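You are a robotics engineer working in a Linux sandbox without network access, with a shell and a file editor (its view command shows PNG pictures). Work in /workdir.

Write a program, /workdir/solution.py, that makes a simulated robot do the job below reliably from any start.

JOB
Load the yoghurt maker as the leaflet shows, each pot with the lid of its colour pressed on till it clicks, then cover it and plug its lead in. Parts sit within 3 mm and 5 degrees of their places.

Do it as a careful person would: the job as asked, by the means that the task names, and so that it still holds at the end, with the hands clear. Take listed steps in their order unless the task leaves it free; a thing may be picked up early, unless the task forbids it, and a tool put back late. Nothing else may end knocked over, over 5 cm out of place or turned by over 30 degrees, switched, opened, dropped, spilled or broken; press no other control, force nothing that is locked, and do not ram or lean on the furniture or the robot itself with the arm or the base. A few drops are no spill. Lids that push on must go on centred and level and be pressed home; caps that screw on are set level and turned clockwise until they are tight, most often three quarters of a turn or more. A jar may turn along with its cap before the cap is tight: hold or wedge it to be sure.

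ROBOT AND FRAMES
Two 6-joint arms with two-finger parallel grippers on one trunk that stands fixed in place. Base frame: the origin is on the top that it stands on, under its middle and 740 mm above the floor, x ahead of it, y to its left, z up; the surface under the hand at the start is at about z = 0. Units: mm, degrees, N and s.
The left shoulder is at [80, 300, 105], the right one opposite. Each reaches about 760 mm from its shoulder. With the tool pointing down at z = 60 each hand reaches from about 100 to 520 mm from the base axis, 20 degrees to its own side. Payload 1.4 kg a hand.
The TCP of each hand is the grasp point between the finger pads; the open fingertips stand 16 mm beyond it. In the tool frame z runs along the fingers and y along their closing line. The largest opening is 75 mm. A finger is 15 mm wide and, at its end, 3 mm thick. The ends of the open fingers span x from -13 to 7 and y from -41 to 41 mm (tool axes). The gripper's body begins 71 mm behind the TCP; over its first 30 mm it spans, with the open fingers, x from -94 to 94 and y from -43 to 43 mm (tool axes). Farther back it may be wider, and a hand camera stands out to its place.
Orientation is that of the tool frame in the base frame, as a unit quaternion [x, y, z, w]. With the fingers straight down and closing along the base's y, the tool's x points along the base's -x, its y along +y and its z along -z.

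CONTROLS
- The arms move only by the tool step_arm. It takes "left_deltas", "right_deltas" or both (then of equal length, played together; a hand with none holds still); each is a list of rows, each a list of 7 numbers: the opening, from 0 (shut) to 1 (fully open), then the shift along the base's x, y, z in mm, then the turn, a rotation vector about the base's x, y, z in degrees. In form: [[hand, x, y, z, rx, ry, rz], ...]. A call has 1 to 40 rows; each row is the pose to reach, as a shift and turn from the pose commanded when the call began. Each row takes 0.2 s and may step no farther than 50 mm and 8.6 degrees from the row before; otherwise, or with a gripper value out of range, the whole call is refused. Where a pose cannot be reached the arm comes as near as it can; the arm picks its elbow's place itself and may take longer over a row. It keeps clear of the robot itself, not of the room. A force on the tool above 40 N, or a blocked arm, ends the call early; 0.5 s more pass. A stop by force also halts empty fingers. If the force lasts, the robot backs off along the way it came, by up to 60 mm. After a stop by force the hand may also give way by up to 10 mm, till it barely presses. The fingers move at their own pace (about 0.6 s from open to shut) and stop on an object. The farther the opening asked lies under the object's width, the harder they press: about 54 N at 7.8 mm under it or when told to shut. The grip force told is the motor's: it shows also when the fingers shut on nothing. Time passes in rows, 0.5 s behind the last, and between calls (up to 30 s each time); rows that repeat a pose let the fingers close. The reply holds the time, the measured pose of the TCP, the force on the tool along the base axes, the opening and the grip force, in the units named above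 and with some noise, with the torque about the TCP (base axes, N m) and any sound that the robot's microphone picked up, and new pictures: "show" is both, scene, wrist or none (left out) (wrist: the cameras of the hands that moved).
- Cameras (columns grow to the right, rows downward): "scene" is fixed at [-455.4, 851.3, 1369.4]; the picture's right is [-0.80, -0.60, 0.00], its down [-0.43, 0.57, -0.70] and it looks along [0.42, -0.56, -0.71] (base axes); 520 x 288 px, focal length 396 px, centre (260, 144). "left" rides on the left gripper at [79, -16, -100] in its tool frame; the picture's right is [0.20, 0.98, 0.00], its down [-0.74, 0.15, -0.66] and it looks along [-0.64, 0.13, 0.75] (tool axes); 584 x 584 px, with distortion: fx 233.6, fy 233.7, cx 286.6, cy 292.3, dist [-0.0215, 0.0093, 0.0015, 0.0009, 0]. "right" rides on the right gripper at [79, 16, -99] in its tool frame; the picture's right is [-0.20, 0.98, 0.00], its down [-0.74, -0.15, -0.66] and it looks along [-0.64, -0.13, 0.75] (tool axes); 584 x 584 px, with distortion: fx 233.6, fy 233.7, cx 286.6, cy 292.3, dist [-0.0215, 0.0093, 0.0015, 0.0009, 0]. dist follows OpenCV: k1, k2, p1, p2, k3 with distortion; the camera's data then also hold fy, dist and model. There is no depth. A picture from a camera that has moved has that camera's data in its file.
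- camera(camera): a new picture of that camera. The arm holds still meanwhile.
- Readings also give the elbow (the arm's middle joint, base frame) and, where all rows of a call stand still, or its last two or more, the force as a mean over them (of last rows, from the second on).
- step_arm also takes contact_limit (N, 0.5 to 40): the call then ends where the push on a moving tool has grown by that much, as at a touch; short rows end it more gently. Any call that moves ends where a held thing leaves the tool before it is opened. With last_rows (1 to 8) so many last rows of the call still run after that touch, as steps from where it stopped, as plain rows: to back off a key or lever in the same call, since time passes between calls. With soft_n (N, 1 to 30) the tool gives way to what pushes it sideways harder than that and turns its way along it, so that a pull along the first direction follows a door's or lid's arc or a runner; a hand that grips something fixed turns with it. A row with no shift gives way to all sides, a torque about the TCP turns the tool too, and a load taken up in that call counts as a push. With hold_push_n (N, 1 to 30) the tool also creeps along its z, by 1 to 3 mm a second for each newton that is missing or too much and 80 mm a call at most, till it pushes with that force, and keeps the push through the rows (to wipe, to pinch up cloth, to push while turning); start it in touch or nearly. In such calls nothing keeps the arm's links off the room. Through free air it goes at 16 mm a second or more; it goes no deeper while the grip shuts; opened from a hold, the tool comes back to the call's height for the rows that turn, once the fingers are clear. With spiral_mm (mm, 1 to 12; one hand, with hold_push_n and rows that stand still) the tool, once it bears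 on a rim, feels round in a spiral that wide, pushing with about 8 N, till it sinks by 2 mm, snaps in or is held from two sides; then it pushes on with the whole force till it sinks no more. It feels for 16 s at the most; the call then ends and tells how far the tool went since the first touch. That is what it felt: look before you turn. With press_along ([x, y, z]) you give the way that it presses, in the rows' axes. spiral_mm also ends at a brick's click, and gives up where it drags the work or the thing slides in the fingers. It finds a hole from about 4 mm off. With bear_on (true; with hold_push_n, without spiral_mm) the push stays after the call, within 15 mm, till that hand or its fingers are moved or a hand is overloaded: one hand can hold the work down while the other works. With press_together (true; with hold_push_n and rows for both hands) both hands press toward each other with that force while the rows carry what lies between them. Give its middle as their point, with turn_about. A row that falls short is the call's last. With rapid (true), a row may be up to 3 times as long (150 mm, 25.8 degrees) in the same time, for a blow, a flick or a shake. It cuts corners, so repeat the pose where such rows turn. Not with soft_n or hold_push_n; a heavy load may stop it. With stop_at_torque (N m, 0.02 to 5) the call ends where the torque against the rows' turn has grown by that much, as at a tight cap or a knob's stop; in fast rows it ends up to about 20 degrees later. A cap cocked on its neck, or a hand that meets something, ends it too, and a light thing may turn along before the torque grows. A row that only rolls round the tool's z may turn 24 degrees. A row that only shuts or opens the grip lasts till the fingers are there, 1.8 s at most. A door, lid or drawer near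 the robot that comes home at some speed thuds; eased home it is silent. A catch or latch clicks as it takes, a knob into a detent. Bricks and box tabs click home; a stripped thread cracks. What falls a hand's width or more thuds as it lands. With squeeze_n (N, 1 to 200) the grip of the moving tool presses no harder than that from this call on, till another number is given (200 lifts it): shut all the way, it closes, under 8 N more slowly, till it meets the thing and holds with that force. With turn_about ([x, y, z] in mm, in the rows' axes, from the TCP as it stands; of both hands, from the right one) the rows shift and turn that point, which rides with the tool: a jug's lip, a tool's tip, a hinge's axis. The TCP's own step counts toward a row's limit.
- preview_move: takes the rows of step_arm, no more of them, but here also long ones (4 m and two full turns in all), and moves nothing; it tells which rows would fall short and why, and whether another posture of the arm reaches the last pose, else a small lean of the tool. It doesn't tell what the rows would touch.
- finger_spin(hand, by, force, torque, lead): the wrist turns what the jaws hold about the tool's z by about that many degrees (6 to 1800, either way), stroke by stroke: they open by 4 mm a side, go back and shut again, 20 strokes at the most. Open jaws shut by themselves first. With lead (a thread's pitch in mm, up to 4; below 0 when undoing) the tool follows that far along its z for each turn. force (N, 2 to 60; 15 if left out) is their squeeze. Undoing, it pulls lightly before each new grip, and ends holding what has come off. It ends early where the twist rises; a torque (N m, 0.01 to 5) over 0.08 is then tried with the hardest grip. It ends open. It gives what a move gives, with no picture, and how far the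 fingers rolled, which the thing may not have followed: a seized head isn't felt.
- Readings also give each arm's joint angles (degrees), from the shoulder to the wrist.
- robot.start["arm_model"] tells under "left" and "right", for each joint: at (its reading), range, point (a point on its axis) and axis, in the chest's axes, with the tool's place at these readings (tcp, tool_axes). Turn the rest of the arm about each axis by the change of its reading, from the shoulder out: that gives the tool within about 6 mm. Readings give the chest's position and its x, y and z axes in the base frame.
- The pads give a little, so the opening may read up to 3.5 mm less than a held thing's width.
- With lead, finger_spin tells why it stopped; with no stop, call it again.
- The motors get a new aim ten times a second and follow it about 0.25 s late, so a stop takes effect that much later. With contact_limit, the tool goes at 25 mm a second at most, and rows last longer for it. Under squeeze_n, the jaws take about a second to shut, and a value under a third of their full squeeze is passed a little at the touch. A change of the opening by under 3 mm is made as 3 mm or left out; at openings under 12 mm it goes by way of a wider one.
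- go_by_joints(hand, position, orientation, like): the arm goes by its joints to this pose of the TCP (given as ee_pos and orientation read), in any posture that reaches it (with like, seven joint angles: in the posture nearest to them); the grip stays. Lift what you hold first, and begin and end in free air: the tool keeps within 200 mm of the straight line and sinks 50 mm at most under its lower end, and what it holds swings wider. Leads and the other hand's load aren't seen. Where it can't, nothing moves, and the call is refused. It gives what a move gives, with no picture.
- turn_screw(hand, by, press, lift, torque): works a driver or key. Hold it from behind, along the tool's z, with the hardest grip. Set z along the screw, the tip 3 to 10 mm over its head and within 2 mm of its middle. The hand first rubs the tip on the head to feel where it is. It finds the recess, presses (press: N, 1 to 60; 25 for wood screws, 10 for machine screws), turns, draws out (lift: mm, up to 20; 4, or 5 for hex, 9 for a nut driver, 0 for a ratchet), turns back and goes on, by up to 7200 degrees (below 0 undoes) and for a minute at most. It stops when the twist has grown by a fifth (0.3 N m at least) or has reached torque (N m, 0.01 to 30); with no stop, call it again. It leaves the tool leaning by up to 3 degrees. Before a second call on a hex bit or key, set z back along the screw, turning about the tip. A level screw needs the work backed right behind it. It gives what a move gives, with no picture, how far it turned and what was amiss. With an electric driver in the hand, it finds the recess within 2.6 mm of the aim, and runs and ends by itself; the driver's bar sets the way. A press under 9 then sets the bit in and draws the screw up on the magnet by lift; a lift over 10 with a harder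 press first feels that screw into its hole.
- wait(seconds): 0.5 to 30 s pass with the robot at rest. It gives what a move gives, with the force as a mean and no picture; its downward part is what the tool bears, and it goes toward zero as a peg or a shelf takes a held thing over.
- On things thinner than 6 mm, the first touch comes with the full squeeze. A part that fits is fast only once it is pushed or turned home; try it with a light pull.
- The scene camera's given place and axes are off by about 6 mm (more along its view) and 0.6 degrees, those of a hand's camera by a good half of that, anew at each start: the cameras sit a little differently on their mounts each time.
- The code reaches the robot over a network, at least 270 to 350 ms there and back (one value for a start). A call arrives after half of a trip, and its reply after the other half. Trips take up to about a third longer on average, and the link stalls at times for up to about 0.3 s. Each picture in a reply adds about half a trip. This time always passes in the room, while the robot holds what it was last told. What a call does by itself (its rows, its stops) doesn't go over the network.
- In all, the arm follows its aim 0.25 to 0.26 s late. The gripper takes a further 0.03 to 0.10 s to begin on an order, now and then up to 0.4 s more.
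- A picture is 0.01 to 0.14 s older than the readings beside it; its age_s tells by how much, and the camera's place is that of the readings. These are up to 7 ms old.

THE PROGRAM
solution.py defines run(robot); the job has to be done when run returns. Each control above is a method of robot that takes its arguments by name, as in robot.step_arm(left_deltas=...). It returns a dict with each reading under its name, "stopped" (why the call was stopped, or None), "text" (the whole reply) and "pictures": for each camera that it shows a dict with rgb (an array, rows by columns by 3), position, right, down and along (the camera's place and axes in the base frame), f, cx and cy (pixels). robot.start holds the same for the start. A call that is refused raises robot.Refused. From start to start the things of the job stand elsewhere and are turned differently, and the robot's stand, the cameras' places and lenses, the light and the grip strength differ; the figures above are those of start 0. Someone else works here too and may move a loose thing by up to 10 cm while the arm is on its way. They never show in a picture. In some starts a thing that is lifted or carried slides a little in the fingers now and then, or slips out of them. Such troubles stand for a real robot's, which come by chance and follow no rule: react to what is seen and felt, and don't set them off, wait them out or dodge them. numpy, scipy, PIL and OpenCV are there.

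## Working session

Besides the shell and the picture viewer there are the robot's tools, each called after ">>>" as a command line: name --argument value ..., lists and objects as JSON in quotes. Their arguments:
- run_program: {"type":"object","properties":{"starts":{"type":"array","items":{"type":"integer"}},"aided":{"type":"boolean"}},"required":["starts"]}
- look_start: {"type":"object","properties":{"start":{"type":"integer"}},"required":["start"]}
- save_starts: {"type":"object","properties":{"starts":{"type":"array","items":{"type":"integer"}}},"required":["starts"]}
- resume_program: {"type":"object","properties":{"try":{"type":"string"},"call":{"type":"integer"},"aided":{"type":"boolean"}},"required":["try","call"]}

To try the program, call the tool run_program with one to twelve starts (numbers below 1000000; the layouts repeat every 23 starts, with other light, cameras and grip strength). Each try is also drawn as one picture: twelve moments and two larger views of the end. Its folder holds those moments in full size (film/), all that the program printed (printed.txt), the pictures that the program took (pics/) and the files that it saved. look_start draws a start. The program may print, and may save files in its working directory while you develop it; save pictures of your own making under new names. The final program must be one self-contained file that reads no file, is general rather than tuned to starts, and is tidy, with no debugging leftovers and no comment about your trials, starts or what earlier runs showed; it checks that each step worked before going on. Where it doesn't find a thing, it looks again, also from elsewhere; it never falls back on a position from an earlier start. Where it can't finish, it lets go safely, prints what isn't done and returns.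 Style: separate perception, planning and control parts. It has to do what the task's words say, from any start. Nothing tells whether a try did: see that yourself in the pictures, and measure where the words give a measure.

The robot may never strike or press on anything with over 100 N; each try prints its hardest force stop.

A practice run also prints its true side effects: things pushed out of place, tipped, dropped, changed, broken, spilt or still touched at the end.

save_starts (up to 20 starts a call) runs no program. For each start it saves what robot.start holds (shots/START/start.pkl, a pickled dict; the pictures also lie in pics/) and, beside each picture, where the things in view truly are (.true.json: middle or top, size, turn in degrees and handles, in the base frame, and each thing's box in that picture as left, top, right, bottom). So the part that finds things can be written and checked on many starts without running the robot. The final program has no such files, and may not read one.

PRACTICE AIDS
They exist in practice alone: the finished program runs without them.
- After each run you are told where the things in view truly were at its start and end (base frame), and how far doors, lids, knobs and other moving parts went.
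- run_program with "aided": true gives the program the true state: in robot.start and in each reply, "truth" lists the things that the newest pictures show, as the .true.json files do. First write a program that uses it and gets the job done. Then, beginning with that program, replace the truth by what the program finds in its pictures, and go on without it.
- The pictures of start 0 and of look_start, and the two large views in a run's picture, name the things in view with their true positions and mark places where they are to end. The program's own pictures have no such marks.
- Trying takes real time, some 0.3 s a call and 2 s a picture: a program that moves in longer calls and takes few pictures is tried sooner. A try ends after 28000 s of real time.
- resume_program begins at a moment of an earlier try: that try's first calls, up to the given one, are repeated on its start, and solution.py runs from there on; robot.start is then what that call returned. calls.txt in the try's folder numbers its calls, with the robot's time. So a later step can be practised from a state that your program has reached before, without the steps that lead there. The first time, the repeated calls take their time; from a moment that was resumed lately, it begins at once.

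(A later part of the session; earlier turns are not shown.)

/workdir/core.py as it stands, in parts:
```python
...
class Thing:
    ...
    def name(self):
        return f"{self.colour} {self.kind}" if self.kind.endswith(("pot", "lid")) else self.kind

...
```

```bash
cd /workdir && (./py tmp/p0.py 0 1 2 3 4 5 6 7 8 9 10 11 > tmp/p0a.txt 2>&1 &) ; sleep 3; cat src/20_geometry.py src/30_view.py
```

```text
# =============================================================================
# Geometry: poses and the arms' kinematics
# =============================================================================

def turn(axis, angle):
    """Pose that turns about the x (0), y (1) or z (2) axis."""
    c, s = math.cos(math.radians(angle)), math.sin(math.radians(angle))
    i, j = (axis + 1) % 3, (axis + 2) % 3
    pose = np.eye(4)
    pose[i, i], pose[i, j], pose[j, i], pose[j, j] = c, -s, s, c
    return pose


def shift(x, y, z):
    pose = np.eye(4)
    pose[:3, 3] = x, y, z
    return pose


def twist(vector):
    """Pose from a shift and a rotation vector."""
    pose = shift(*vector[:3])
    pose[:3, :3] = cv2.Rodrigues(np.radians(np.asarray(vector[3:], float)))[0]
    return pose


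def untwist(pose):
    return np.r_[pose[:3, 3], Rotation.from_matrix(pose[:3, :3]).as_rotvec(degrees=True)]


def inverse(pose):
    return np.linalg.inv(pose)


def apply(pose, points):
    return np.asarray(points, float) @ pose[:3, :3].T + pose[:3, 3]


def difference(start, end):
    """Shift and rotation vector from one pose to another, in base axes."""
    return np.r_[end[:3, 3] - start[:3, 3], untwist(end @ inverse(start))[3:]]


def moved(pose, change):
    """The inverse of difference."""
    result = twist(np.r_[0, 0, 0, change[3:]]) @ pose
    result[:3, 3] = pose[:3, 3] + change[:3]
    return result


def line(start, end, step=25.0, swing=4.5, least=1):
    """Poses along a straight move, without its start."""
    change = difference(start, end)
    count = math.ceil(max(1, least, length(change[:3]) / step, length(change[3:]) / swing))
    return [moved(start, change * (index + 1) / count) for index in range(count)]


def sweep(centre, start, end, step=30.0, swing=5.5):
    """Poses along a move that swings round an upright axis, without its start."""
    first, last = bearing(start[:3, 3] - centre), bearing(end[:3, 3] - centre)
    local = inverse(standing(centre, first)) @ start
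    change = difference(local, inverse(standing(centre, last)) @ end)
    travel = length(change[:3]) + math.radians(abs(last - first)) * length(local[:2, 3])
    count = max(1, math.ceil(travel / step), math.ceil((length(change[3:]) + abs(last - first)) / swing))
    return [standing(centre, first + (last - first) * part) @ moved(local, change * part)
            for part in np.arange(1, count + 1) / count]


def raised(pose, height):
    return shift(0, 0, height) @ pose


def length(vector):
    return float(np.linalg.norm(vector))


def apart(one, other):
    """Level distance between two places."""
    return math.hypot(one[0] - other[0], one[1] - other[1])


def bearing(vector):
    return math.degrees(math.atan2(vector[1], vector[0]))


def unit(angle):
    """Level unit vector(s) of a bearing."""
    a = np.radians(angle)
    return np.stack([np.cos(a), np.sin(a), np.zeros_like(a)], -1)


def wrap(angle, period=360.0):
    return (angle + period / 2) % period - period / 2


def lean(pose):
    """Angle between a pose's z axis and the vertical."""
    return math.degrees(math.acos(np.clip(pose[2, 2], -1, 1)))


def heading_of(tool):
    """The bearing square to the fingers' closing line that points away from the hand's camera."""
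    return bearing(np.cross(tool[:3, 1], UP))


def standing(place, yaw=0.0):
    return shift(*place) @ turn(2, yaw)


DOWN = np.diag([-1.0, 1.0, -1.0, 1.0])
UP = np.array([0.0, 0.0, 1.0])


def hand_pose(place, heading, tilt, roll=0.0):
    """Fingers down, leant by tilt towards heading; the camera trails behind."""
    return standing(place, heading) @ turn(1, -tilt) @ turn(2, roll) @ DOWN


class Linkage:
    """The six moving joints of one arm."""
    LOW = np.array([-148.0, -88, 12, -88, 2, -118])
    HIGH = np.array([173.0, 118, 175, 88, 178, 118])
    STRETCHED = 29.0    # with a straighter elbow the arm follows poorly
    STIFFNESS = np.array([170, 200, 200, 16, 14, 8.7])      # N m per radian
    SHOULDER, UPPER, FORE, RISE, WRIST = (20, 0, 105), 264.0, 245.0, 60.0, 74.0
    TOOL = np.array([44.0, 0.0, 166.3])

    def __init__(self, name):
        self.side = 1 if name == "right" else -1
        self.base = np.array([60.0, -300.0 * self.side, 0.0])

    def frames(self, q):
        """Poses at the shoulder, elbow, forearm's end, wrist and tool."""
        s = self.side
        shoulder = standing(self.base, s * q[0]) @ shift(*self.SHOULDER) @ turn(1, q[1])
        elbow = shoulder @ shift(0, 0, self.UPPER) @ turn(1, q[2] - 90)
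        fore = elbow @ shift(self.FORE, 0, self.RISE) @ turn(1, q[3] - 90)
        wrist = fore @ shift(0, 0, -self.WRIST) @ turn(0, s * (90 - q[4])) @ turn(2, -s * q[5]) @ DOWN
        return shoulder, elbow, fore, wrist, wrist @ shift(*self.TOOL)

    def forward(self, q):
        return self.frames(q)[-1]

    def joints(self, pose):
        """Joint angles for a tool pose, whatever their limits; with a straight elbow if it is too far."""
        wrist = pose[:3, 3] - pose[:3, :3] @ self.TOOL - self.base
        swing = bearing(wrist)
        m = turn(2, -swing) @ pose @ DOWN
        pitch = math.atan2(m[0, 2], m[2, 2])
        x = math.hypot(wrist[0], wrist[1]) - self.SHOULDER[0] + self.WRIST * math.sin(pitch)
        z = wrist[2] - self.SHOULDER[2] + self.WRIST * math.cos(pitch)
        fore = math.hypot(self.FORE, self.RISE)
        cosine = np.clip((x * x + z * z - self.UPPER ** 2 - fore ** 2) / (2 * self.UPPER * fore), -1, 1)
        bend = math.acos(cosine)
        q2 = math.atan2(x, z) - math.atan2(fore * math.sin(bend), self.UPPER + fore * cosine)
        q3 = bend + math.atan2(self.RISE, self.FORE)
        q5 = math.pi / 2 + self.side * math.asin(np.clip(m[1, 2], -1, 1))
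        q6 = -self.side * math.atan2(m[1, 0], m[1, 1])
        return np.degrees([self.side * math.radians(swing), q2, q3, pitch - q2 - q3 + math.pi, q5, q6])

    def room(self, q):
        """How far the joints are from their nearest limit."""
        return min((q - self.LOW).min(), (self.HIGH - q).min())

    def give(self, q, force):
        """How far the motors have to lead the soft joints for the tool to exert a force."""
        tool = self.forward(q)[:3, 3]
        levers = np.array([self.forward(q + step)[:3, 3] - tool for step in np.degrees(np.eye(6) / 1000)])
        return np.degrees(levers @ force / self.STIFFNESS)



# =============================================================================
# Perception: pictures and edge fitting
# =============================================================================

# An edge's tone is the mix of R, G and B that drops from its inside to its outside.
ANY, LIGHT, DARK = (0, 0, 0), (0.33, 0.33, 0.33), (-0.33, -0.33, -0.33)
TONES = {"yellow": (0.7, 0.1, -0.8), "purple": (0.6, -1.0, 0.4), "white": (0.8, 0, 0), "green": (-0.3, 0.9, -1.0)}

# One finger, from its gripping face, and the hand's body, in the tool frame.
FINGER = np.array([[6.5, 0, 16], [-6.5, 0, 16], [6.5, 2.5, 16], [-6.5, 2.5, 16], [11, 0, -71],
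                   [11, 21.5, -57], [11, 21.5, -71], [-62, 0, -66], [-62, 21.5, -66]])
FULL_OPENING = 75.0
PLAY = 0.7      # how far a true edge may lie from that of its shape


def finger_corners(opening):
    return [(FINGER + [0, opening / 2, 0]) * [1, side, 1] for side in (1, -1)]


class View:
    """A hand camera's picture, white-balanced on the grey of the gripper."""
    GREY_PATCH = np.s_[480:580, 262:332]
    BODY = np.s_[392:, 80:505]

    def __init__(self, picture, mount, tool, opening):
        self.picture, self.tool, self.opening = picture, tool, opening
        self.focal = np.array([picture["f"], picture.get("fy", picture["f"])])
        self.centre = np.array([picture["cx"], picture["cy"]])
        self.distortion = picture.get("dist", [0.0] * 5)
        rgb = cv2.GaussianBlur(np.asarray(picture["rgb"], np.float32), (0, 0), 0.7)
        grey = rgb[self.GREY_PATCH].mean((0, 1))
        gain = grey.mean() / grey
        self.image = np.minimum(rgb * gain, 255 * gain.min()).astype(np.float32)
        self.classes, self.level = self._classify(grey.mean())
        self.remount(mount)
        self.blockers = []

    def _classify(self, grey):
        """Colour class masks, and the table's brightness."""
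        red, green, blue = cv2.split(self.image + 12)
        a, b = np.log(red / green), np.log(blue / green)
        table = (a < -0.2) & (np.abs(b) < 0.12)
        level = float(np.median(green[table])) if table.sum() > 3000 else 2.3 * grey + 12
        neutral = (np.abs(a) < 0.17) & (np.abs(b) < 0.2)
        masks = {"table": table,
                 "other": ~table,
                 "yellow": (b < -0.33) & (a > -0.2) & (a < 0.33) & (red > 0.55 * level),
                 "purple": (b > 0.2) & (a > 0.08),
                 "green": (a < -0.25) & (b < -0.14),
                 "pale": neutral & (red > 0.7 * level),
                 "white": neutral & (red > min(1.05 * level, 215)),
                 "dark": neutral & (green < 0.62 * level)}
        return masks, level

    def remount(self, mount):
        """Set the camera's place on the hand, and with it the part of the picture that the hand leaves clear."""
        self.mount = mount
        hand = np.zeros(self.image.shape[:2], np.uint8)
        for corners in finger_corners(self.opening):
            pixels = self.project(apply(self.tool, corners))
            cv2.fillConvexPoly(hand, cv2.convexHull(np.round(pixels).astype(np.int32)), 1)
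        hand[self.BODY] = 1
        hand[[0, -1]] = hand[:, [0, -1]] = 1
        self.clear = cv2.dilate(hand, np.ones((7, 7), np.uint8)) == 0

    @property
    def camera(self):
        return self.tool @ self.mount

    @property
    def eye(self):
        return self.camera[:3, 3]

    def project(self, points):
        camera = self.camera
        local = (np.asarray(points, float) - camera[:3, 3]) @ camera[:3, :3]
        depth = np.maximum(local[..., 2], 1e-3)
        x, y = np.clip(local[..., 0] / depth, -2, 2), np.clip(local[..., 1] / depth, -2, 2)
        k1, k2, p1, p2, k3 = self.distortion
        r = x * x + y * y
        lens = np.stack([x * k + 2 * p1 * x * y + p2 * (r + 2 * x * x),
                         y * k + p1 * (r + 2 * y * y) + 2 * p2 * x * y], -1)
        return lens * self.focal + self.centre

    @staticmethod
    def sample(layer, pixels, how=cv2.INTER_LINEAR):
        if layer.dtype == bool:
            return View.sample(layer.view(np.uint8) * 255, pixels) / np.float32(255)
        grid = np.asarray(pixels, np.float32)
        flat = grid.reshape(-1, grid.shape[-2], 2)
        return cv2.remap(layer, flat, None, how).reshape(grid.shape[:-1] + layer.shape[2:])

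    def sees(self, points):
        """Which points are in the picture and hidden by neither hand nor blockers."""
        seen = self.sample(self.clear, self.project(points)) > 0.99
        for pose, radius, height in self.blockers:
            local = inverse(pose)
            seen &= ~crosses_cylinder(apply(local, self.eye), apply(local, points), radius, height)
        return seen

    def share(self, name, points):
        """Share of the visible points that are of a colour class; nan if most are hidden."""
        seen = self.sees(points)
        if seen.mean() < 0.35:
            return math.nan
        return float(self.sample(self.classes[name], self.project(points))[seen].mean())

    def find_edges(self, pixels, normals, tones, reach):
        """Offsets along the normals to the best edge within reach, and its contrast."""
        steps = np.arange(-reach - 1.25, reach + 1.3, 0.25)
        profile = self.sample(self.image, pixels[:, None] + normals[:, None] * steps[:, None], cv2.INTER_CUBIC)
        drop = profile[:, :-8] - profile[:, 8:]
        toned = np.einsum("nsc,nc->ns", drop, tones)
        strength = np.where(tones.any(1)[:, None], toned, np.linalg.norm(drop, axis=2) / 1.7) / self.level
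        before, at, after = strength[:, :-2], strength[:, 1:-1], strength[:, 2:]
        steps = steps[5:-5]
        peaks = np.where((at >= before) & (at > after), at, 0)
        best = np.arange(len(at)), np.argmax(peaks * np.exp(-0.6 * (steps / reach) ** 2), 1)
        bend = np.minimum(before[best] - 2 * at[best] + after[best], -1e-9)
        return steps[best[1]] + np.clip((before[best] - after[best]) / bend, -1, 1) / 8, peaks[best]


def crosses_cylinder(eye, points, radius, height):
    """Which sight lines from the eye to the points pass through an upright cylinder."""
    ray = points - eye
    a = np.maximum(ray[..., 0] ** 2 + ray[..., 1] ** 2, 1e-9)
    b = ray[..., :2] @ eye[:2] / a
    root = np.sqrt(np.maximum(b * b - (eye[:2] @ eye[:2] - radius ** 2) / a, 0))
    rise = np.where(np.abs(ray[..., 2]) < 1e-9, 1e-9, ray[..., 2])
    foot, top = -eye[2] / rise, (height - eye[2]) / rise
    enter = np.maximum(np.maximum(-b - root, np.minimum(foot, top)), 0)
    leave = np.minimum(np.minimum(-b + root, np.maximum(foot, top)), 1)
    return leave > enter


def edge(start, end, tone, count=8):
    """Samples of a straight edge that has its inside on the left, as rows (point, tangent, tone)."""
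    start, end = np.asarray(start, float), np.asarray(end, float)
    points = start + np.outer((np.arange(count) + 1) / (count + 1), end - start)
    return np.c_[points, np.tile(np.r_[(end - start) / length(end - start), tone], (count, 1))]


def arc(radius, z, tone, eye=None, side=0, centre=(0, 0, 0), count=48):
    """Samples of a level circle: all of it, or its side that faces (1) or shuns (-1) the eye."""
    angles = np.arange(count) * 360 / count
    points = np.add(centre, radius * unit(angles)) + z * UP
    rows = np.c_[points, unit(angles + 90), np.tile(tone, (count, 1))]
    if side:
        sight = (eye - points) / np.linalg.norm(eye - points, axis=1)[:, None]
        rows = rows[side * (sight * unit(angles)).sum(1) > 0.03]
    return rows


@dataclass
class Fit:
    pose: np.ndarray
    share: float        # of the visible edge samples that the picture confirms
    count: int          # of confirmed samples

    @property
    def score(self):
        return self.share * self.count


def best_fit(fits):
    return max(fits, key=lambda fit: fit.score)


def fit_edges(view, shape, start, freedom, reaches=(8, 5, 3, 2), faint=0.03, masked=True):
    """Move a shape from its start pose till its edges lie on those of the picture.

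    shape(eye) gives the edge samples seen from an eye in its own frame; freedom holds
    the expected errors of the start pose, as a shift and a turn in that frame.
    """
    freedom = np.maximum(np.asarray(freedom, float), 1e-3)
    x, nudges = np.zeros(6), np.eye(6) * 0.01
    for reach in reaches:
        pose = start @ twist(x)
        rows = shape(apply(inverse(pose), view.eye))
        if masked and len(rows):
            rows = rows[view.sees(apply(pose, rows[:, :3]))]
        if len(rows) < 6:
            return Fit(start, 0.0, 0)
        points = rows[:, :3]
        pixels = view.project(apply(pose, points))
        along = view.project(apply(pose, points + 0.1 * rows[:, 3:6])) - pixels
        normals = along[:, ::-1] * [-1, 1] / np.maximum(np.linalg.norm(along, axis=1), 1e-9)[:, None]
        offsets, contrast = view.find_edges(pixels, normals, rows[:, 6:], reach)
        slopes = np.stack([((view.project(apply(start @ twist(x + nudge), points)) - pixels) * normals).sum(1)
                           for nudge in nudges], 1) / 0.01
        step, scale = np.zeros(6), max(0.5, reach / 4)
        for width in (4, 2, 1, 1):
            misses = offsets - slopes @ step
            weights = (contrast > faint) / (1 + (misses / (scale * width)) ** 2) / (2 * scale) ** 2
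            information = slopes.T @ (slopes * weights[:, None]) + np.diag(freedom ** -2)
            step = np.linalg.solve(information, slopes.T @ (weights * offsets) - x / freedom ** 2)
        x = x + step
    tolerance = np.clip(PLAY * view.focal[0] / np.linalg.norm(apply(pose, points) - view.eye, axis=1), 0.8, 1.6)
    good = (contrast > faint) & (np.abs(offsets - slopes @ step) < tolerance)
    return Fit(start @ twist(x), float(good.mean()), int(good.sum()))


def finger_edges(_eye):
    """The outline of the fully open fingers."""
    near, far, outer = [6.55, 37.5, 15.9], [-6.5, 37.5, 15.9], [6.55, 40, 15.9]
    bend, root, knee, hip = [-16.6, 37.5, 1.6], [-41.2, 37.5, -35.2], [9, 43.4, -14.2], [10.4, 52.7, -40]
    rows = np.vstack([edge(near, far, DARK, 3), edge(far, bend, DARK, 5), edge(bend, root, DARK, 9),
                      edge(knee, outer, DARK, 8), edge(hip, knee, DARK, 10), edge(outer, near, DARK, 1)])
    return np.vstack([rows, rows * [1, -1, 1, -1, 1, -1, 1, 1, 1]])


def measure_mount(views):
    """The camera's true place on the hand, from where the open fingers show in the pictures."""
    errors = []
    for view in views:
        fit = fit_edges(view, finger_edges, view.tool, [3.3, 3.3, 3.5, 0.35, 0.35, 0.35],
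                        (16, 12, 8, 5, 3, 2), masked=False)
        if fit.share > 0.6:
            errors.append(untwist(inverse(fit.pose) @ view.camera @ inverse(views[0].mount)))
    if not errors:
        raise Trouble("the fingers are not to be seen in the hand camera")
    return twist(np.median(errors, 0)) @ views[0].mount
```

```bash
cd /workdir && cat src/40_shapes.py src/45_find.py
```

```text
# =============================================================================
# Perception: the shapes of the things
# =============================================================================

# A thing's frame lies on the table under its middle.
# The maker's x points to its socket, the plug's to its nose, a fallen pot's to its foot.
RADIUS = {"pot": 27.3, "fallen pot": 38.0, "lid": 28.0, "maker": 115.0, "cover": 107.0, "plug": 24.0}
HEIGHT = {"pot": 64.0, "fallen pot": 54.0, "lid": 16.0, "maker": 52.0, "cover": 84.0, "plug": 16.0}
MIDDLE = {"pot": 58.0, "fallen pot": 27.0, "lid": 8.0, "maker": 44.0, "cover": 75.0, "plug": 8.0}
POINTED = ("plug", "fallen pot")
ON_FOOT = shift(-27, 0, 34) @ turn(1, 90)       # a fallen pot's frame in that of the standing one
WELLS = np.vstack([np.zeros(3), 72 * unit(np.arange(6) * 60.0)])
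WELL_FLOOR, DECK, FILL_LEVEL, LID_SEAT, COVER_TOP = 24.0, 44.0, 58.0, 76.5, 60.0
PLUG_SEAT = standing((149.0, 0.0, 16.0), 180)
PLUG_NOSE = 11.0
PLUG_BOXES = [((-15.6, -9.4, 0.5), (15.6, 9.4, 15.6)), ((15, -6.8, 4.5), (26.8, 6.8, 11.5)),
              ((-27, -3.5, 5), (-15, 3.5, 11))]


@dataclass(eq=False)
class Thing:
    kind: str
    colour: str
    pose: np.ndarray
    error: float = 10.0     # how far its place may be off
    support: float = 0.0    # how much the pictures vouch for it
    upturned: bool = False

    @property
    def place(self):
        return self.pose[:3, 3]

    @property
    def name(self):
        return f"{self.colour} {self.kind}" if self.kind.endswith(("pot", "lid")) else self.kind

    def is_a(self, kind, colour):
        return self.kind.endswith(kind) and self.colour == colour

    @property
    def blocker(self):
        """The cylinder that it hides things behind."""
        if self.kind == "cover":
            return raised(self.pose, COVER_TOP), 16.0, 24.0
        return self.pose, RADIUS[self.kind], HEIGHT[self.kind]

    @property
    def solids(self):
        """Upright cylinders (x, y, radius, top) that fill it out."""
        parts = {"maker": [(0, 0, 115, 48), (117, 0, 20, 36), (0, 85, 45, 42)],
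                 "cover": [(0, 0, 107, 52), (0, 0, 85, 61), (0, 0, 16, 84)], "plug": [(0, 0, 14, 16)],
                 "fallen pot": [(-8, 0, 29, 55), (8, 0, 29, 55)]}
        return [(*apply(self.pose, (x, y, 0))[:2], radius, self.place[2] + top)
                for x, y, radius, top in parts.get(self.kind, [(0, 0, RADIUS[self.kind], HEIGHT[self.kind])])]

    def edges(self, eye):
        """Samples of its edges that show from an eye in its own frame."""
        coloured = {"pot": pot_edges, "fallen pot": fallen_pot_edges, "lid": lid_edges}
        if self.kind in coloured:
            return coloured[self.kind](eye, self.colour)
        return {"maker": maker_edges, "cover": cover_edges, "plug": plug_edges}[self.kind](eye)


def placed(pose, rows):
    """Edge samples given in a frame with this pose."""
    return np.c_[apply(pose, rows[:, :3]), rows[:, 3:6] @ pose[:3, :3].T, rows[:, 6:]]


def flanks(radius, foot, top, tone, eye, count=4):
    """The two upright outlines of a cylinder."""
    half = math.degrees(math.acos(min(1.0, radius / length(eye[:2]))))
    left, right = radius * unit(bearing(eye) - half), radius * unit(bearing(eye) + half)
    return np.vstack([edge(left + top * UP, left + foot * UP, tone, count),
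                      edge(right + foot * UP, right + top * UP, tone, count)])


def lid_edges(eye, colour):
    tone = TONES[colour]
    return np.vstack([arc(27.6, 14.7, tone, eye, -1), arc(27.6, 0.5, tone, eye, 1)])


def pot_edges(eye, colour):
    """The yoghurt's surface and the label. A white label is faint, so the yoghurt's foot stands in for it."""
    tone = np.array(TONES[colour])
    rows = [arc(21.5, FILL_LEVEL, TONES["white"], eye, -1), flanks(27.3, 23.8, 44.1, tone, eye)]
    if colour != "white":
        return np.vstack(rows + [arc(27.3, 44.1, -tone, eye, 1), arc(27.3, 23.8, tone, eye, 1)])
    rows.append(arc(21.5, FILL_LEVEL, LIGHT, eye, 1, count=24))
    if eye[2] > 1.8 * length(eye[:2]):
        return np.vstack(rows + [arc(27.3, 23.8, tone, eye, 1)])
    return np.vstack(rows + [arc(23.1, 2.5, tone, eye, 1), flanks(25.1, 7, 21, tone, eye, 3)])


def fallen_pot_edges(eye, colour):
    """The outline and the label. Of either end, the outline has the far half if it faces the eye, else the near half."""
    eye, tone, white = apply(ON_FOOT, eye), np.array(TONES[colour]), np.array(TONES["white"])
    label = tone * (colour != "white")
    rows = [flanks(27.3, 23.8, 44.1, tone, eye, 6), flanks(24.6, 15, 23, white, eye, 2), flanks(24.6, 5, 14, tone, eye, 2),
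            arc(27.3, 44.1, -label, eye, 1, count=32), arc(27.3, 23.8, label, eye, 1, count=32),
            arc(21.5, FILL_LEVEL, white, eye, -1) if eye[2] > FILL_LEVEL else arc(21.5, FILL_LEVEL, -white, eye, 1),
            arc(23.1, 2.5, tone, eye, 1, count=28) if eye[2] > 2.5 else arc(23.1, 2.5, -tone, eye, -1, count=20)]
    return placed(inverse(ON_FOOT), np.vstack(rows))


def held_edges(thing, eye):
    """In the hand's shadow what is white may be darker than what lies behind it, but any label shows well."""
    if thing.kind == "pot":
        tone = np.array(TONES[thing.colour])
        return np.vstack([arc(21.5, FILL_LEVEL, ANY, eye, -1, count=32), arc(27.3, 44.1, -tone, eye, 1),
                          arc(27.3, 23.8, tone, eye, 1), arc(23.1, 2.5, ANY, eye, 1, count=16)])
    rows = thing.edges(eye)
    if thing.colour == "white":
        rows[:, 6:] = ANY
    return rows


def maker_edges(eye):
    rows = [arc(114.7, 51.3, ANY, eye, -1, count=90)]
    for well in WELLS:
        rows += [arc(29.7, DECK, ANY, eye, 1, well, 30), arc(28.2, 41.2, ANY, eye, -1, well, 30)]
    return np.vstack(rows)


def knob_edges(eye):
    return np.vstack([arc(14.0, 83.8, ANY, eye, -1, count=32), flanks(15.7, 69.5, 82.5, ANY, eye, 6),
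                      arc(11.7, 60.3, (-0.6, 0, -0.6), eye, 1, count=32)])


def cover_edges(eye):
    return np.vstack([knob_edges(eye), arc(107.0, 0.5, (0, -0.5, -0.5), eye, 1, count=40)])


def crosses_box(eye, points, low, high):
    """Which sight lines through the points meet a box, before or behind them."""
    ray = points - eye
    ray = np.where(np.abs(ray) < 1e-9, 1e-9, ray)
    one, other = (low - eye) / ray, (high - eye) / ray
    return np.minimum(one, other).max(1) < np.maximum(one, other).min(1)


def box_outline(boxes, tone, eye, spacing):
    """The outline of a group of boxes, each given by two opposite corners."""
    rows = [np.zeros((0, 9))]
    for (low, high), axis, out_i, out_j in product(boxes, range(3), (-1, 1), (-1, 1)):
        i, j = (axis + 1) % 3, (axis + 2) % 3
        start = np.array(low, float)
        start[i], start[j] = (high if out_i > 0 else low)[i], (high if out_j > 0 else low)[j]
        end = start.copy()
        end[axis] = high[axis]
        faces_i, faces_j = (eye - start)[i] * out_i > 0, (eye - start)[j] * out_j > 0
        if faces_i == faces_j:
            continue
        if (out_i * out_j > 0) != faces_i:
            start, end = end, start
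        part = edge(start, end, tone, max(1, int(length(end - start) / spacing) - 1))
        for other in boxes:
            if other != (low, high):
                part = part[~crosses_box(eye, part[:, :3], np.subtract(other[0], 0.7), np.add(other[1], 0.7))]
        rows.append(part)
    return np.vstack(rows)


def plug_edges(eye):
    return box_outline(PLUG_BOXES, (0, -0.5, -0.5), eye, 2.5)


def boss_edges(eye):
    """The outline of the socket's boss where it stands out against the table."""
    rows = box_outline([((105, -16.7, 8.7), (132.4, 16.7, 35.3))], TONES["white"], eye, 1.5)
    return rows[~crosses_cylinder(eye, eye + 2 * (rows[:, :3] - eye), RADIUS["maker"] + 1.5, HEIGHT["maker"] + 1)]


def stack_edges(parts, eye):
    """The edges of things that stand together in the maker's frame and hide each other."""
    every = []
    for part in parts:
        rows = placed(part.pose, part.edges(apply(inverse(part.pose), eye)))
        for other in parts:
            if other is not part and other.kind in ("pot", "lid"):
                rows = rows[~crosses_cylinder(eye - other.place, rows[:, :3] - other.place,
                                              RADIUS[other.kind], HEIGHT[other.kind])]
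        every.append(rows)
    return np.vstack(every)


def rings(radii, z, count=16):
    return np.vstack([radius * unit(np.arange(count) * 360 / count) + z * UP for radius in radii])


def front(radius, levels, eye):
    """Points on the side of a cylinder that faces the eye."""
    return np.vstack([radius * unit(bearing(eye) + np.linspace(-50, 50, 9)) + z * UP for z in levels])


def is_upturned(view, lid):
    """A lid's top is plain, while its hollow side shows a dark corner where the far wall meets the floor."""
    rows = apply(standing(lid.place, bearing(lid.place - view.eye)),
                 [[(x, y, 15.5) for y in range(-6, 7, 2)] for x in range(-9, 18, 2)])
    profile = np.median(view.sample(view.image, view.project(rows)).mean(2), 1)[view.sees(rows).all(1)]
    return len(profile) > 5 and profile.min() < 0.8 * profile.max()


def has_swung(view, plug):
    """Whether a held plug has pivoted between the fingers: its dark back then ends elsewhere than it should."""
    behind = np.arange(0, 32, 0.5)
    rows = apply(plug.pose, [[(-x, y, 15.6) for y in range(-7, 8, 2)] for x in behind])
    green = (view.sample(view.image, view.project(rows))[..., 1] * view.sees(rows)).max(1)
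    return not 12 < behind[np.argmax(green > (green[0] + green.max()) / 2)] < 20


def looks_right(view, thing):
    """Whether the picture has the thing's colours where they belong."""
    eye = apply(inverse(thing.pose), view.eye)
    colour = "pale" if thing.colour == "white" else thing.colour

    def share(name, points):
        return view.share(name, apply(thing.pose, points))

    if thing.colour == "white" and eye[2] - MIDDLE[thing.kind] > 3.5 * length(eye[:2]):
        return False    # from straight above, any pot looks like a white lid
    on_table = not share("table", front(39, (0,), eye)) < 0.35
    if thing.kind == "pot":
        label = front(27, (28, 34, 40), eye)
        if thing.colour == "white":
            labelled = on_table and share("table", label) < 0.3 and share("yellow", label) + share("purple", label) < 0.1
        else:
            labelled = share(colour, label) > 0.5
        return labelled and share("pale", rings((6, 12, 17), FILL_LEVEL)) > 0.85
    if thing.kind == "fallen pot":
        return share(colour, [(x, y, 53) for x in (-6, 0, 6) for y in range(-12, 13, 4)]) > 0.4
    if thing.kind == "lid":
        return on_table and share(colour, rings((6, 13, 19, 24), 15)) > 0.85
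    if thing.kind == "cover":
        return (share("green", front(14, (71, 75, 79), eye)) > 0.6 and share("green", rings((45, 70, 95), 55)) < 0.15
                and not share("table", front(107, (8, 20, 32), eye)) < 0.5)
    beside = [(x, y, 0) for x in (-12, 0, 12, 24) for y in (-30, 30)]
    return share("dark", rings((3, 6), 16, 8)) > 0.8 and share("table", beside) > 0.45



# =============================================================================
# Perception: finding things in pictures
# =============================================================================

CELL, SIGHT = 5.0, 880.0
GRID = np.stack(np.meshgrid(np.arange(-120, 950, CELL), np.arange(-900, 901, CELL), [0.0], indexing="ij"), -1)[:, :, 0]


def overhead(view, name, z):
    """A colour class as seen from above on a level plane, and where that plane is seen."""
    pixels = view.project(GRID + z * UP)
    seen = view.sample(view.clear, pixels) * (np.linalg.norm(GRID - view.eye, axis=2) < SIGHT)
    return view.sample(view.classes[name], pixels) * seen, seen


def overhead_of_all(views, name, z):
    parts = [overhead(view, name, z) for view in views]
    seen = sum(part[1] for part in parts)
    return sum(part[0] for part in parts) / np.maximum(seen, 1), np.minimum(seen, 1)


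def ring_share(layer, inner, outer, least=0.5):
    """For each cell, the class's share in a ring round it; nan where too little is seen."""
    steps = np.arange(-(outer // CELL), outer // CELL + 1) * CELL
    distance = np.hypot(*np.meshgrid(steps, steps))
    kernel = ((distance >= inner) & (distance <= outer)).astype(np.float32)
    hits, seen = (cv2.filter2D(part, -1, kernel / kernel.sum(), borderType=cv2.BORDER_CONSTANT) for part in layer)
    return np.where(seen > least, hits / np.maximum(seen, 1e-6), np.nan)


def peaks(score, least, apart, most):
    """Places of the best local maxima of a score over the grid."""
    score = cv2.GaussianBlur(np.nan_to_num(score, nan=0.0), (0, 0), 1)
    cells = np.argwhere((score == ndimage.maximum_filter(score, int(apart / CELL))) & (score > least))
    places = []
    for cell in sorted(map(tuple, cells), key=lambda cell: -score[cell]):
        if all(length(GRID[cell] - other) > apart / 2 for other in places):
            places.append(GRID[cell])
    return places[:most]


def round_spots(view, name, z, radius, most, margin=8):
    """Places where a colour class fills a disc and little of the ring round it, the nearest first."""
    layer = overhead(view, name, z)
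    inside, around = ring_share(layer, 0, radius), ring_share(layer, radius + margin, radius + margin + 8, 0.3)
    return sorted(peaks(np.where(inside > 0.6, inside - around, 0), 0.3, 45, most),
                  key=lambda place: length(place - view.eye))


def pot_spots(view):
    """Places with a white disc over them, or with a pale top over something that stands out on the table."""
    table = overhead(view, "table", 6)
    upright = (ring_share(table, 0, 18) < 0.3) & (ring_share(overhead(view, "pale", FILL_LEVEL), 0, 17) > 0.8)
    feet = peaks(np.where(upright, ring_share(table, 31, 39), 0), 0.3, 45, 12)
    return round_spots(view, "white", FILL_LEVEL, 19, 14) + feet


@dataclass(eq=False)
class Sighting:
    """One thing in one picture."""
    view: View
    kind: str
    colour: str
    local: np.ndarray   # its middle in the camera's frame
    yaw: float
    share: float

    @property
    def place(self):
        """Where its sight line puts its foot on the table."""
        ray = self.view.camera[:3, :3] @ self.local
        return (self.view.eye + ray * (MIDDLE[self.kind] - self.view.eye[2]) / ray[2]) * [1, 1, 0]

    @property
    def error(self):
        """How far that place may be off, by the camera's tilt and, if it is low, by its height."""
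        distance, height = length(self.local), max(self.view.eye[2] - MIDDLE[self.kind], 1)
        return 1 + (0.008 * distance + 10 * max(0.0, 1 - height / 100)) * distance / height


def sighting(view, thing, share):
    local = apply(inverse(view.camera) @ thing.pose, MIDDLE[thing.kind] * UP)
    return Sighting(view, thing.kind, thing.colour, local, bearing(thing.pose[:, 0]), share)


def reaches_for(view, place, doubt):
    """Search widths in pixels that narrow down from a doubt in mm."""
    widest = 2 + 1.2 * doubt * view.focal[0] / length(view.eye - place)
    return [reach for reach in (24, 16, 10, 6, 4) if reach < widest + 2] + [3, 2, 2]


def fit_standing(view, thing, doubt, rise, enough=2.0):
    """A thing on the table as this picture has it, with the share of its edges found; None if it is not there.

    Its colours have to be right too, unless enough of its edges are found.
    """
    freedom = [doubt, doubt, rise, 0, 0, 12 * (thing.kind in POINTED)]
    fit = fit_edges(view, thing.edges, thing.pose, freedom, reaches_for(view, thing.place, doubt))
    found = replace(thing, pose=fit.pose)
    least = 0.55 if thing.kind == "fallen pot" else 0.63
    stands = fit.share > least and fit.count >= 14 and abs(found.place[2]) < 4 + 3 * rise
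    return (found, fit.share) if stands and (fit.share > enough or looks_right(view, found)) else None


def plug_ways(view, place):
    """The likeliest turns of a plug lying here: its lead leaves at the tail."""
    def evidence(yaw):
        pose = standing(place, yaw)
        body = [(x, y, 10) for x in (-12, 0, 12) for y in (-6, 0, 6)] + [(22, 0, 8), (-22, 0, 8), (-30, 0, 5)]
        around = [(x, y, 4) for x in (-10, 0, 10) for y in (-19, 19)] + [(40, y, 4) for y in (-8, 0, 8)]
        return np.nan_to_num(view.share("dark", apply(pose, body)) - view.share("dark", apply(pose, around)))

    best = max(range(0, 360, 15), key=evidence)
    return best, best + 180


def has_lead(view, plug):
    """Whether a dark line runs off behind the plug."""
    rows = apply(plug.pose, [[(-behind, y, 4) for y in range(-14, 15, 2)] for behind in (36, 42, 48, 54)])
    green = np.maximum(view.sample(view.image, view.project(rows))[..., 1], 1)
    return np.mean(view.sees(rows).all(1) * (1 - green.min(1) / green.mean(1))) > 0.15


def is_credible(view, thing, share):
    """What may point any way is easily seen where it is not, so it takes more to believe in it."""
    return has_lead(view, thing) if thing.kind == "plug" else thing.kind != "fallen pot" or share > 0.74


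def candidates(view, missing):
    """Guesses at things in a picture, as lists of alternatives. A missing pot may lie on its side."""
    if missing and missing.kind.endswith("pot"):
        for place in round_spots(view, "other", MIDDLE["fallen pot"], 34, 8):
            yield [Thing("fallen pot", missing.colour, standing(place + along * unit(yaw), yaw))
                   for yaw, along in product(range(0, 360, 20), (-4, 4))]
    for place in pot_spots(view):
        label = place + front(27, (28, 34, 40), view.eye - place)
        colours = [colour for colour in ("yellow", "purple") if view.share(colour, label) > 0.15]
        yield [Thing("pot", colour, standing(place)) for colour in colours or ("white", "yellow", "purple")]
    for colour in ("yellow", "purple", "white"):
        for place in round_spots(view, colour, 10, 26, 8):
            yield [Thing("lid", colour, standing(place))]
    for place in round_spots(view, "green", MIDDLE["cover"], 13, 4, 20):
        yield [Thing("cover", "green", standing(place))]
    for place in round_spots(view, "dark", 10, 9, 4, 22):
        yield [Thing("plug", "dark", standing(place, yaw)) for yaw in plug_ways(view, place)]


def find_things(view, slack, missing=None):
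    """Sightings of loose things; slack is the doubt in the camera's tilt, in degrees."""
    found, blockers = [], list(view.blockers)
    for guesses in candidates(view, missing):
        rise = 1.5 + math.radians(slack) * length(guesses[0].place - view.eye)
        fits = [fit for fit in (fit_standing(view, guess, rise + 8, rise) for guess in guesses)
                if fit and is_credible(view, *fit)]
        if fits:
            thing, share = max(fits, key=lambda fit: fit[1])
            found.append(sighting(view, thing, share))
            view.blockers.append(thing.blocker)
    view.blockers = blockers
    return found


def group(sightings, gate):
    """Sort sightings into groups that show the same thing."""
    groups = []
    for one in sorted(sightings, key=lambda one: one.error):
        near = [(length(one.place - members[0].place), index) for index, members in enumerate(groups)
                if (members[0].kind, members[0].colour) == (one.kind, one.colour)
                and all(other.view is not one.view for other in members)]
        if near and min(near)[0] < gate(one):
            groups[min(near)[1]].append(one)
        else:
            groups.append([one])
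    return groups


def fit_maker(view, pose, doubt, shape=maker_edges):
    """The maker's pose in this view, starting from one that may be off by doubt."""
    return fit_edges(view, shape, pose, [doubt, doubt, 2.5, 0.6, 0.6, doubt * 0.7], reaches_for(view, pose[:3, 3], doubt))


def socket_evidence(views, pose):
    """How well a boss and, a quarter turn on, a panel stand out from the maker in this pose."""
    boss = [[x, y, 28.0] for x in (120, 124, 128) for y in (-9, 0, 9)]
    panel = [[x, 119.0, z] for x in (-30, -20, -10, 0, 10, 20, 30) for z in (14, 22, 30)]
    beside = [[x, y, 28.0] for x in (124, 128) for y in (-32, -28, 28, 32)]
    score = 0.0
    for view in views:
        kept, view.blockers = view.blockers, [(pose, RADIUS["maker"], HEIGHT["maker"])]
        score += np.nan_to_num(view.share("table", apply(pose, beside)) - 2 * view.share("table", apply(pose, boss)))
        score += np.nan_to_num(2 * view.share("green", apply(pose, panel)))
        view.blockers = kept
    return score


def find_maker(views):
    """The empty maker's pose, or None."""
    inside = ring_share(overhead_of_all(views, "pale", DECK), 0, 100)
    around = ring_share(overhead_of_all(views, "table", DECK), 125, 150, 0.3)
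    for place in peaks(np.where(inside > 0.6, inside + around, 0), 0.9, 150, 3):
        whole = apply(standing(place), rings((50, 100), DECK))
        best = max(views, key=lambda view: view.sees(whole).mean() / length(view.eye - place))
        fit = max((fit_maker(best, standing(place, yaw), 12) for yaw in range(0, 60, 10)), key=lambda fit: fit.count)
        if fit.share > 0.55 and fit.count > 60:
            pose = standing(fit.pose[:3, 3] * [1, 1, 0], bearing(fit.pose[:, 0]))
            return max((pose @ turn(2, 60 * k) for k in range(6)), key=lambda pose: socket_evidence(views, pose))
    return None


def maker_sightings(views, pose):
    """For every other outer well, its sightings in the views that show the maker well."""
    fits = [(view, fit_maker(view, pose, 6)) for view in views]
    return [[sighting(view, Thing("maker", "white", fit.pose @ shift(*well)), fit.share)
             for view, fit in fits if fit.share > 0.55 and fit.count > 70] for well in WELLS[1::2]]
```

```bash
cd /workdir && cat src/50_calibrate.py; cat build.py; python3 -m pyflakes --version; python3 -m pycodestyle --version
```

```text
# =============================================================================
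# Perception: where the arms truly are
# =============================================================================

class Calibration:
    """An arm's camera mount, the offsets of its six joints and the shift and tilt of its foot."""
    EXPECTED = np.array([0.7, 0.8, 0.8, 2.5, 2.0, 2.5, 7.0, 4.0, 3.0, 0.4, 0.8])

    def __init__(self, linkage):
        self.linkage, self.mount = linkage, None
        self.adopt(np.zeros(len(self.EXPECTED)))

    def adopt(self, offsets):
        self.offsets = offsets.copy()
        base = shift(*self.linkage.base)
        self.foot = base @ twist(np.r_[offsets[6:], 0]) @ inverse(base)
        self.unfoot = inverse(self.foot)

    def tool(self, joints):
        """The true tool pose at these joint readings."""
        return self.foot @ self.linkage.forward(joints + self.offsets[:6])

    def joints(self, tool):
        """The joint readings at which the tool truly has this pose."""
        return self.linkage.joints(self.unfoot @ tool) - self.offsets[:6]

    def room(self, tool):
        """How far the joints stay from their limits in this pose; below zero if it is out of reach."""
        joints = self.joints(tool)
        return min(self.linkage.room(joints), joints[2] + self.offsets[2] - self.linkage.LOW[2] - 2)

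    def strain(self, tool):
        """By how much the elbow is straighter than it should be in this pose."""
        return max(0.0, self.linkage.STRETCHED - self.joints(tool)[2])


def calibrate(shots, groups):
    """Set the joint offsets so that all sightings of each thing agree.

    shots maps each view to its arm's calibration and the joints as they were read.
    """
    arms = list(dict.fromkeys(arm for arm, _ in shots.values()))
    views = list(shots)
    every = [(index, one) for index, members in enumerate(groups) for one in members]
    if not every:
        return
    thing = np.array([index for index, _ in every])
    shot = np.array([views.index(one.view) for _, one in every])
    local = np.array([one.local for _, one in every])
    height = np.array([MIDDLE[one.kind] for _, one in every])
    distance = np.linalg.norm(local, axis=1)[:, None]
    doubt = np.array([[{"maker": 0.01, "lid": 0.02}.get(one.kind, 0.05)] for _, one in every])
    across, along = 1 + 0.006 * distance, 1 + doubt * distance * (1 + distance / 400)
    split = len(Calibration.EXPECTED) * len(arms)

    def set_offsets(x):
        for arm, offsets in zip(arms, x[:split].reshape(len(arms), -1)):
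            arm.adopt(offsets)
        for view, (arm, joints) in shots.items():
            view.tool = arm.tool(joints)

    def misses(x):
        set_offsets(x)
        cameras = np.array([view.camera for view in views])[shot]
        ray = np.einsum("nij,nj->ni", cameras[:, :3, :3], local / distance)
        miss = cameras[:, :3, 3] + ray * distance - np.c_[x[split:].reshape(-1, 2)[thing], height]
        deep = ray * (miss * ray).sum(1)[:, None]
        scaled = (miss - deep) / across + deep / along
        softened = scaled / (1 + (scaled ** 2).sum(1)[:, None] / 9) ** 0.35
        return np.r_[softened.ravel(), x[:split] / np.tile(Calibration.EXPECTED, len(arms))]

    start = np.concatenate([arm.offsets for arm in arms] + [members[0].place[:2] for members in groups])
    set_offsets(least_squares(misses, start, max_nfev=25, x_scale="jac").x)


def calibrate_by_survey(shots):
    """Calibrate the arms on the things that a round of pictures shows. Returns the maker's pose, or None."""
    views = list(shots)

    def repeated(sightings, gate):
        return [members for members in group(sightings, gate) if len(members) > 1]

    coloured = [one for view in views for one in find_things(view, 3) if one.colour in ("yellow", "purple")]
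    calibrate(shots, repeated(coloured, lambda one: 20 + 6 * one.error))
    calibrate(shots, repeated(coloured, lambda one: 20 + 3 * one.error))
    maker = find_maker(views)
    if maker is None:
        return None
    wells = [members for members in maker_sightings(views, maker) if members]
    for view in views:
        view.blockers = [(maker, RADIUS["maker"], HEIGHT["maker"])]
    sightings = [one for view in views for one in find_things(view, 1)]
    for view in views:
        view.blockers = []
    calibrate(shots, wells + repeated(sightings, lambda one: 15 + 2 * one.error))
    return find_maker(views)

import sys,glob
parts=sorted(glob.glob('/workdir/src/*.py'))
txt=''.join(open(p).read() for p in parts).rstrip()+'\n'
open('/workdir/core.py','w').write(txt)
if len(sys.argv)>1:
    for f in sys.argv[1:]:
        if f!='final': txt+='\n\n'+open(f).read()
    open('/workdir/solution.py','w').write(txt)
python3.13: No module named pyflakes
python3.13: No module named pycodestyle
```

```bash
cd /workdir && cat > tmp/lint.py <<'E'
import ast,sys,re
src=open('/workdir/core.py').read(); tree=ast.parse(src)
names=[n.id for n in ast.walk(tree) if isinstance(n,ast.Name) and isinstance(n.ctx,ast.Load)]
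attrs=[n.attr for n in ast.walk(tree) if isinstance(n,ast.Attribute) and isinstance(n.ctx,ast.Load)]
used=set(names)|set(attrs)
top=set()
for n in tree.body:
    if isinstance(n,(ast.Import,ast.ImportFrom)):
        for a in n.names:
            if (a.asname or a.name) not in used: print('unused import',a.name)
    if isinstance(n,(ast.FunctionDef,ast.ClassDef)): top.add(n.name)
for n in ast.walk(tree):
    if isinstance(n,(ast.FunctionDef,ast.ClassDef)) and n.name not in used and not n.name.startswith('__'): print('unused def',n.name)
    if isinstance(n,ast.Name) and isinstance(n.ctx,ast.Store) and n.id not in used and n.id!='_': print('unused name',n.id,n.lineno)
    if isinstance(n,ast.Attribute) and isinstance(n.ctx,ast.Store) and n.attr not in used: print('unused attr',n.attr,n.lineno)
    if isinstance(n,ast.FunctionDef):
        loc={m.id for m in ast.walk(n) if isinstance(m,ast.Name) and isinstance(m.ctx,ast.Load)}
        for a in n.args.args:
            if a.arg not in loc and a.arg not in('self','_eye'): print('unused param',n.name,a.arg)
            if a.arg in top: print('shadow',n.name,a.arg)
        for m in ast.walk(n):
            if isinstance(m,ast.Name) and isinstance(m.ctx,ast.Store):
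                if m.id not in loc and m.id!='_': print('unused local',n.name,m.id)
                if m.id in top: print('shadow',n.name,m.id)
        if n.end_lineno-n.lineno>36: print('long',n.name,n.end_lineno-n.lineno)
for i,l in enumerate(src.split('\n'),1):
    if len(l)>120: print(i,len(l),l.strip()[:150])
E
python3 build.py; python3 tmp/lint.py; cat tmp/p0a.txt
```

```text
shadow peaks apart
shadow find_edges peaks
515 121 """The outline and the label. Of either end, the outline has the far half if it faces the eye, else the near half."""
518 123 rows = [flanks(27.3, 23.8, 44.1, tone, eye, 6), flanks(24.6, 15, 23, white, eye, 2), flanks(24.6, 5, 14, tone, eye, 2),
645 121 labelled = on_table and share("table", label) < 0.3 and share("yellow", label) + share("purple", label) < 0.1
839 122 return fit_edges(view, shape, pose, [doubt, doubt, 2.5, 0.6, 0.6, doubt * 0.7], reaches_for(view, pose[:3, 3], doubt))
1095 121 """Measure what is thought to stand at a place. What does not show there loses support, and at last its entry."""
1181 126 (16, -6.5, 6.5, 2.5), (8, -12, 7, 3.5), (0, -18, 8, 4.5), (-8, -24, 8.5, 5.5), (-16, -31, 9, 7), (-24, -38, 9.5, 9.5),
1317 128 changes = (difference(pose, move.pick.pose) for move in self.shunned if (move.arm, move.pick.opening) == (arm, opening))
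1320 122 def best_shaft(self, arm, choices, opening, without=(), load=None, floor=0.0, leeway=0.0, push=0.0, stroke=(0, 0, 0)):
1323 123 At the shaft's foot the hand may have to push down with a force, giving way to it, or to make a stroke (tool axes).
1337 127 free = np.minimum(gaps(poses + [raised(pose, -7 * bool(push))], hand, solids), gaps(drawn_in, carried, solids) - 4)
1400 121 middles = numbered([stance(arm, np.mean(swings), radius, height, tilt) for radius in (np.mean(radii), 300, 210)])
1404 121 + [[one, *middle, other] for middle in [[]] + [[one] for one in middles] for one, other in pairs])
1419 121 GRIPS = {"pot": Grip(39, 53.3, 75, 64, 35), "fallen pot": Grip(27, 53.3, 75, 64, 0), "lid": Grip(12.5, 54.4, 75, 66, 45),
1469 125 """The best shaft to a thing, which may stand in for an original elsewhere. One that is not round is taken across."""
1493 123 """Free places, first those that are handy for this arm and the one at the maker, and far from anything unknown."""
1508 121 """Free places, each with a shaft down which a held lid gets to stand on its rim, or a fallen pot on its foot."""
1575 121 """The best move for getting any of these things to a goal in the maker, or None. An arm at hand is preferred."""
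1577 128 return [replace(move, cost=move.cost + HANDOVER_COST * (at_hand not in (None, move.arm))) for move in moves if move]
1597 122 strain = (50 * in_the_way + max(0.0, apart(tail, anchor) - 420) / 15 + (apart(seat[:3, 3], plug.place) / 120) ** 4
1616 122 for move in [self.plugging(plug, self.scene.maker.pose @ turn(2, angle), 4, self.scene.loose)] if move]
1656 123 camera[:3, :3] = Rotation.from_matrix(np.transpose([picture[axis] for axis in ("right", "down", "along")])).as_matrix()
1787 129 self.note(self.robot.step_arm(**self.deltas(self.aim, [self.aim] * 5, self.asked_opening), squeeze_n=force, show="none"))
1997 124 hold, end = inverse(maker.pose) @ arm.tool, standing((*home[:2], maker.place[2]), bearing(maker.pose[:, 0]) + angle)
2002 121 maker.pose = standing((*(arm.tool @ inverse(hold))[:2, 3], end[2, 3]), bearing((arm.tool @ inverse(hold))[:, 0]))
2099 124 if arm.force[2] > arm.TOUCH + 1 or arm.tool[2, 3] < seated[2, 3] - 3 or arm.short_of(seated, way) < on_face - 2:
2156 121 """After trouble: rise clear, with the fingers open unless they still hold their load, and look for what fell."""
2185 130 SURVEYS = [[(40, 200, 250, 20), (-5, 200, 250, 20), (-50, 200, 250, 20), (-60, 170, 170, 3), (0, 190, 170, 3), (60, 190, 170, 3)],
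2204 129 + [(f"press a {colour} lid on the pot in well {well}", self.lid_pot, (colour, well)) for colour, well in LEAFLET]
2235 130 for place in [arm.linkage.base + radius * unit(swing)] if radius < 300 or self.scene.charted(place, 120) > 0.88]
2330 122 balls, seated = hand_balls(arm, GRIPS["plug"].release), self.scene.maker.pose @ PLUG_SEAT @ inverse(arm.load.pose)
```

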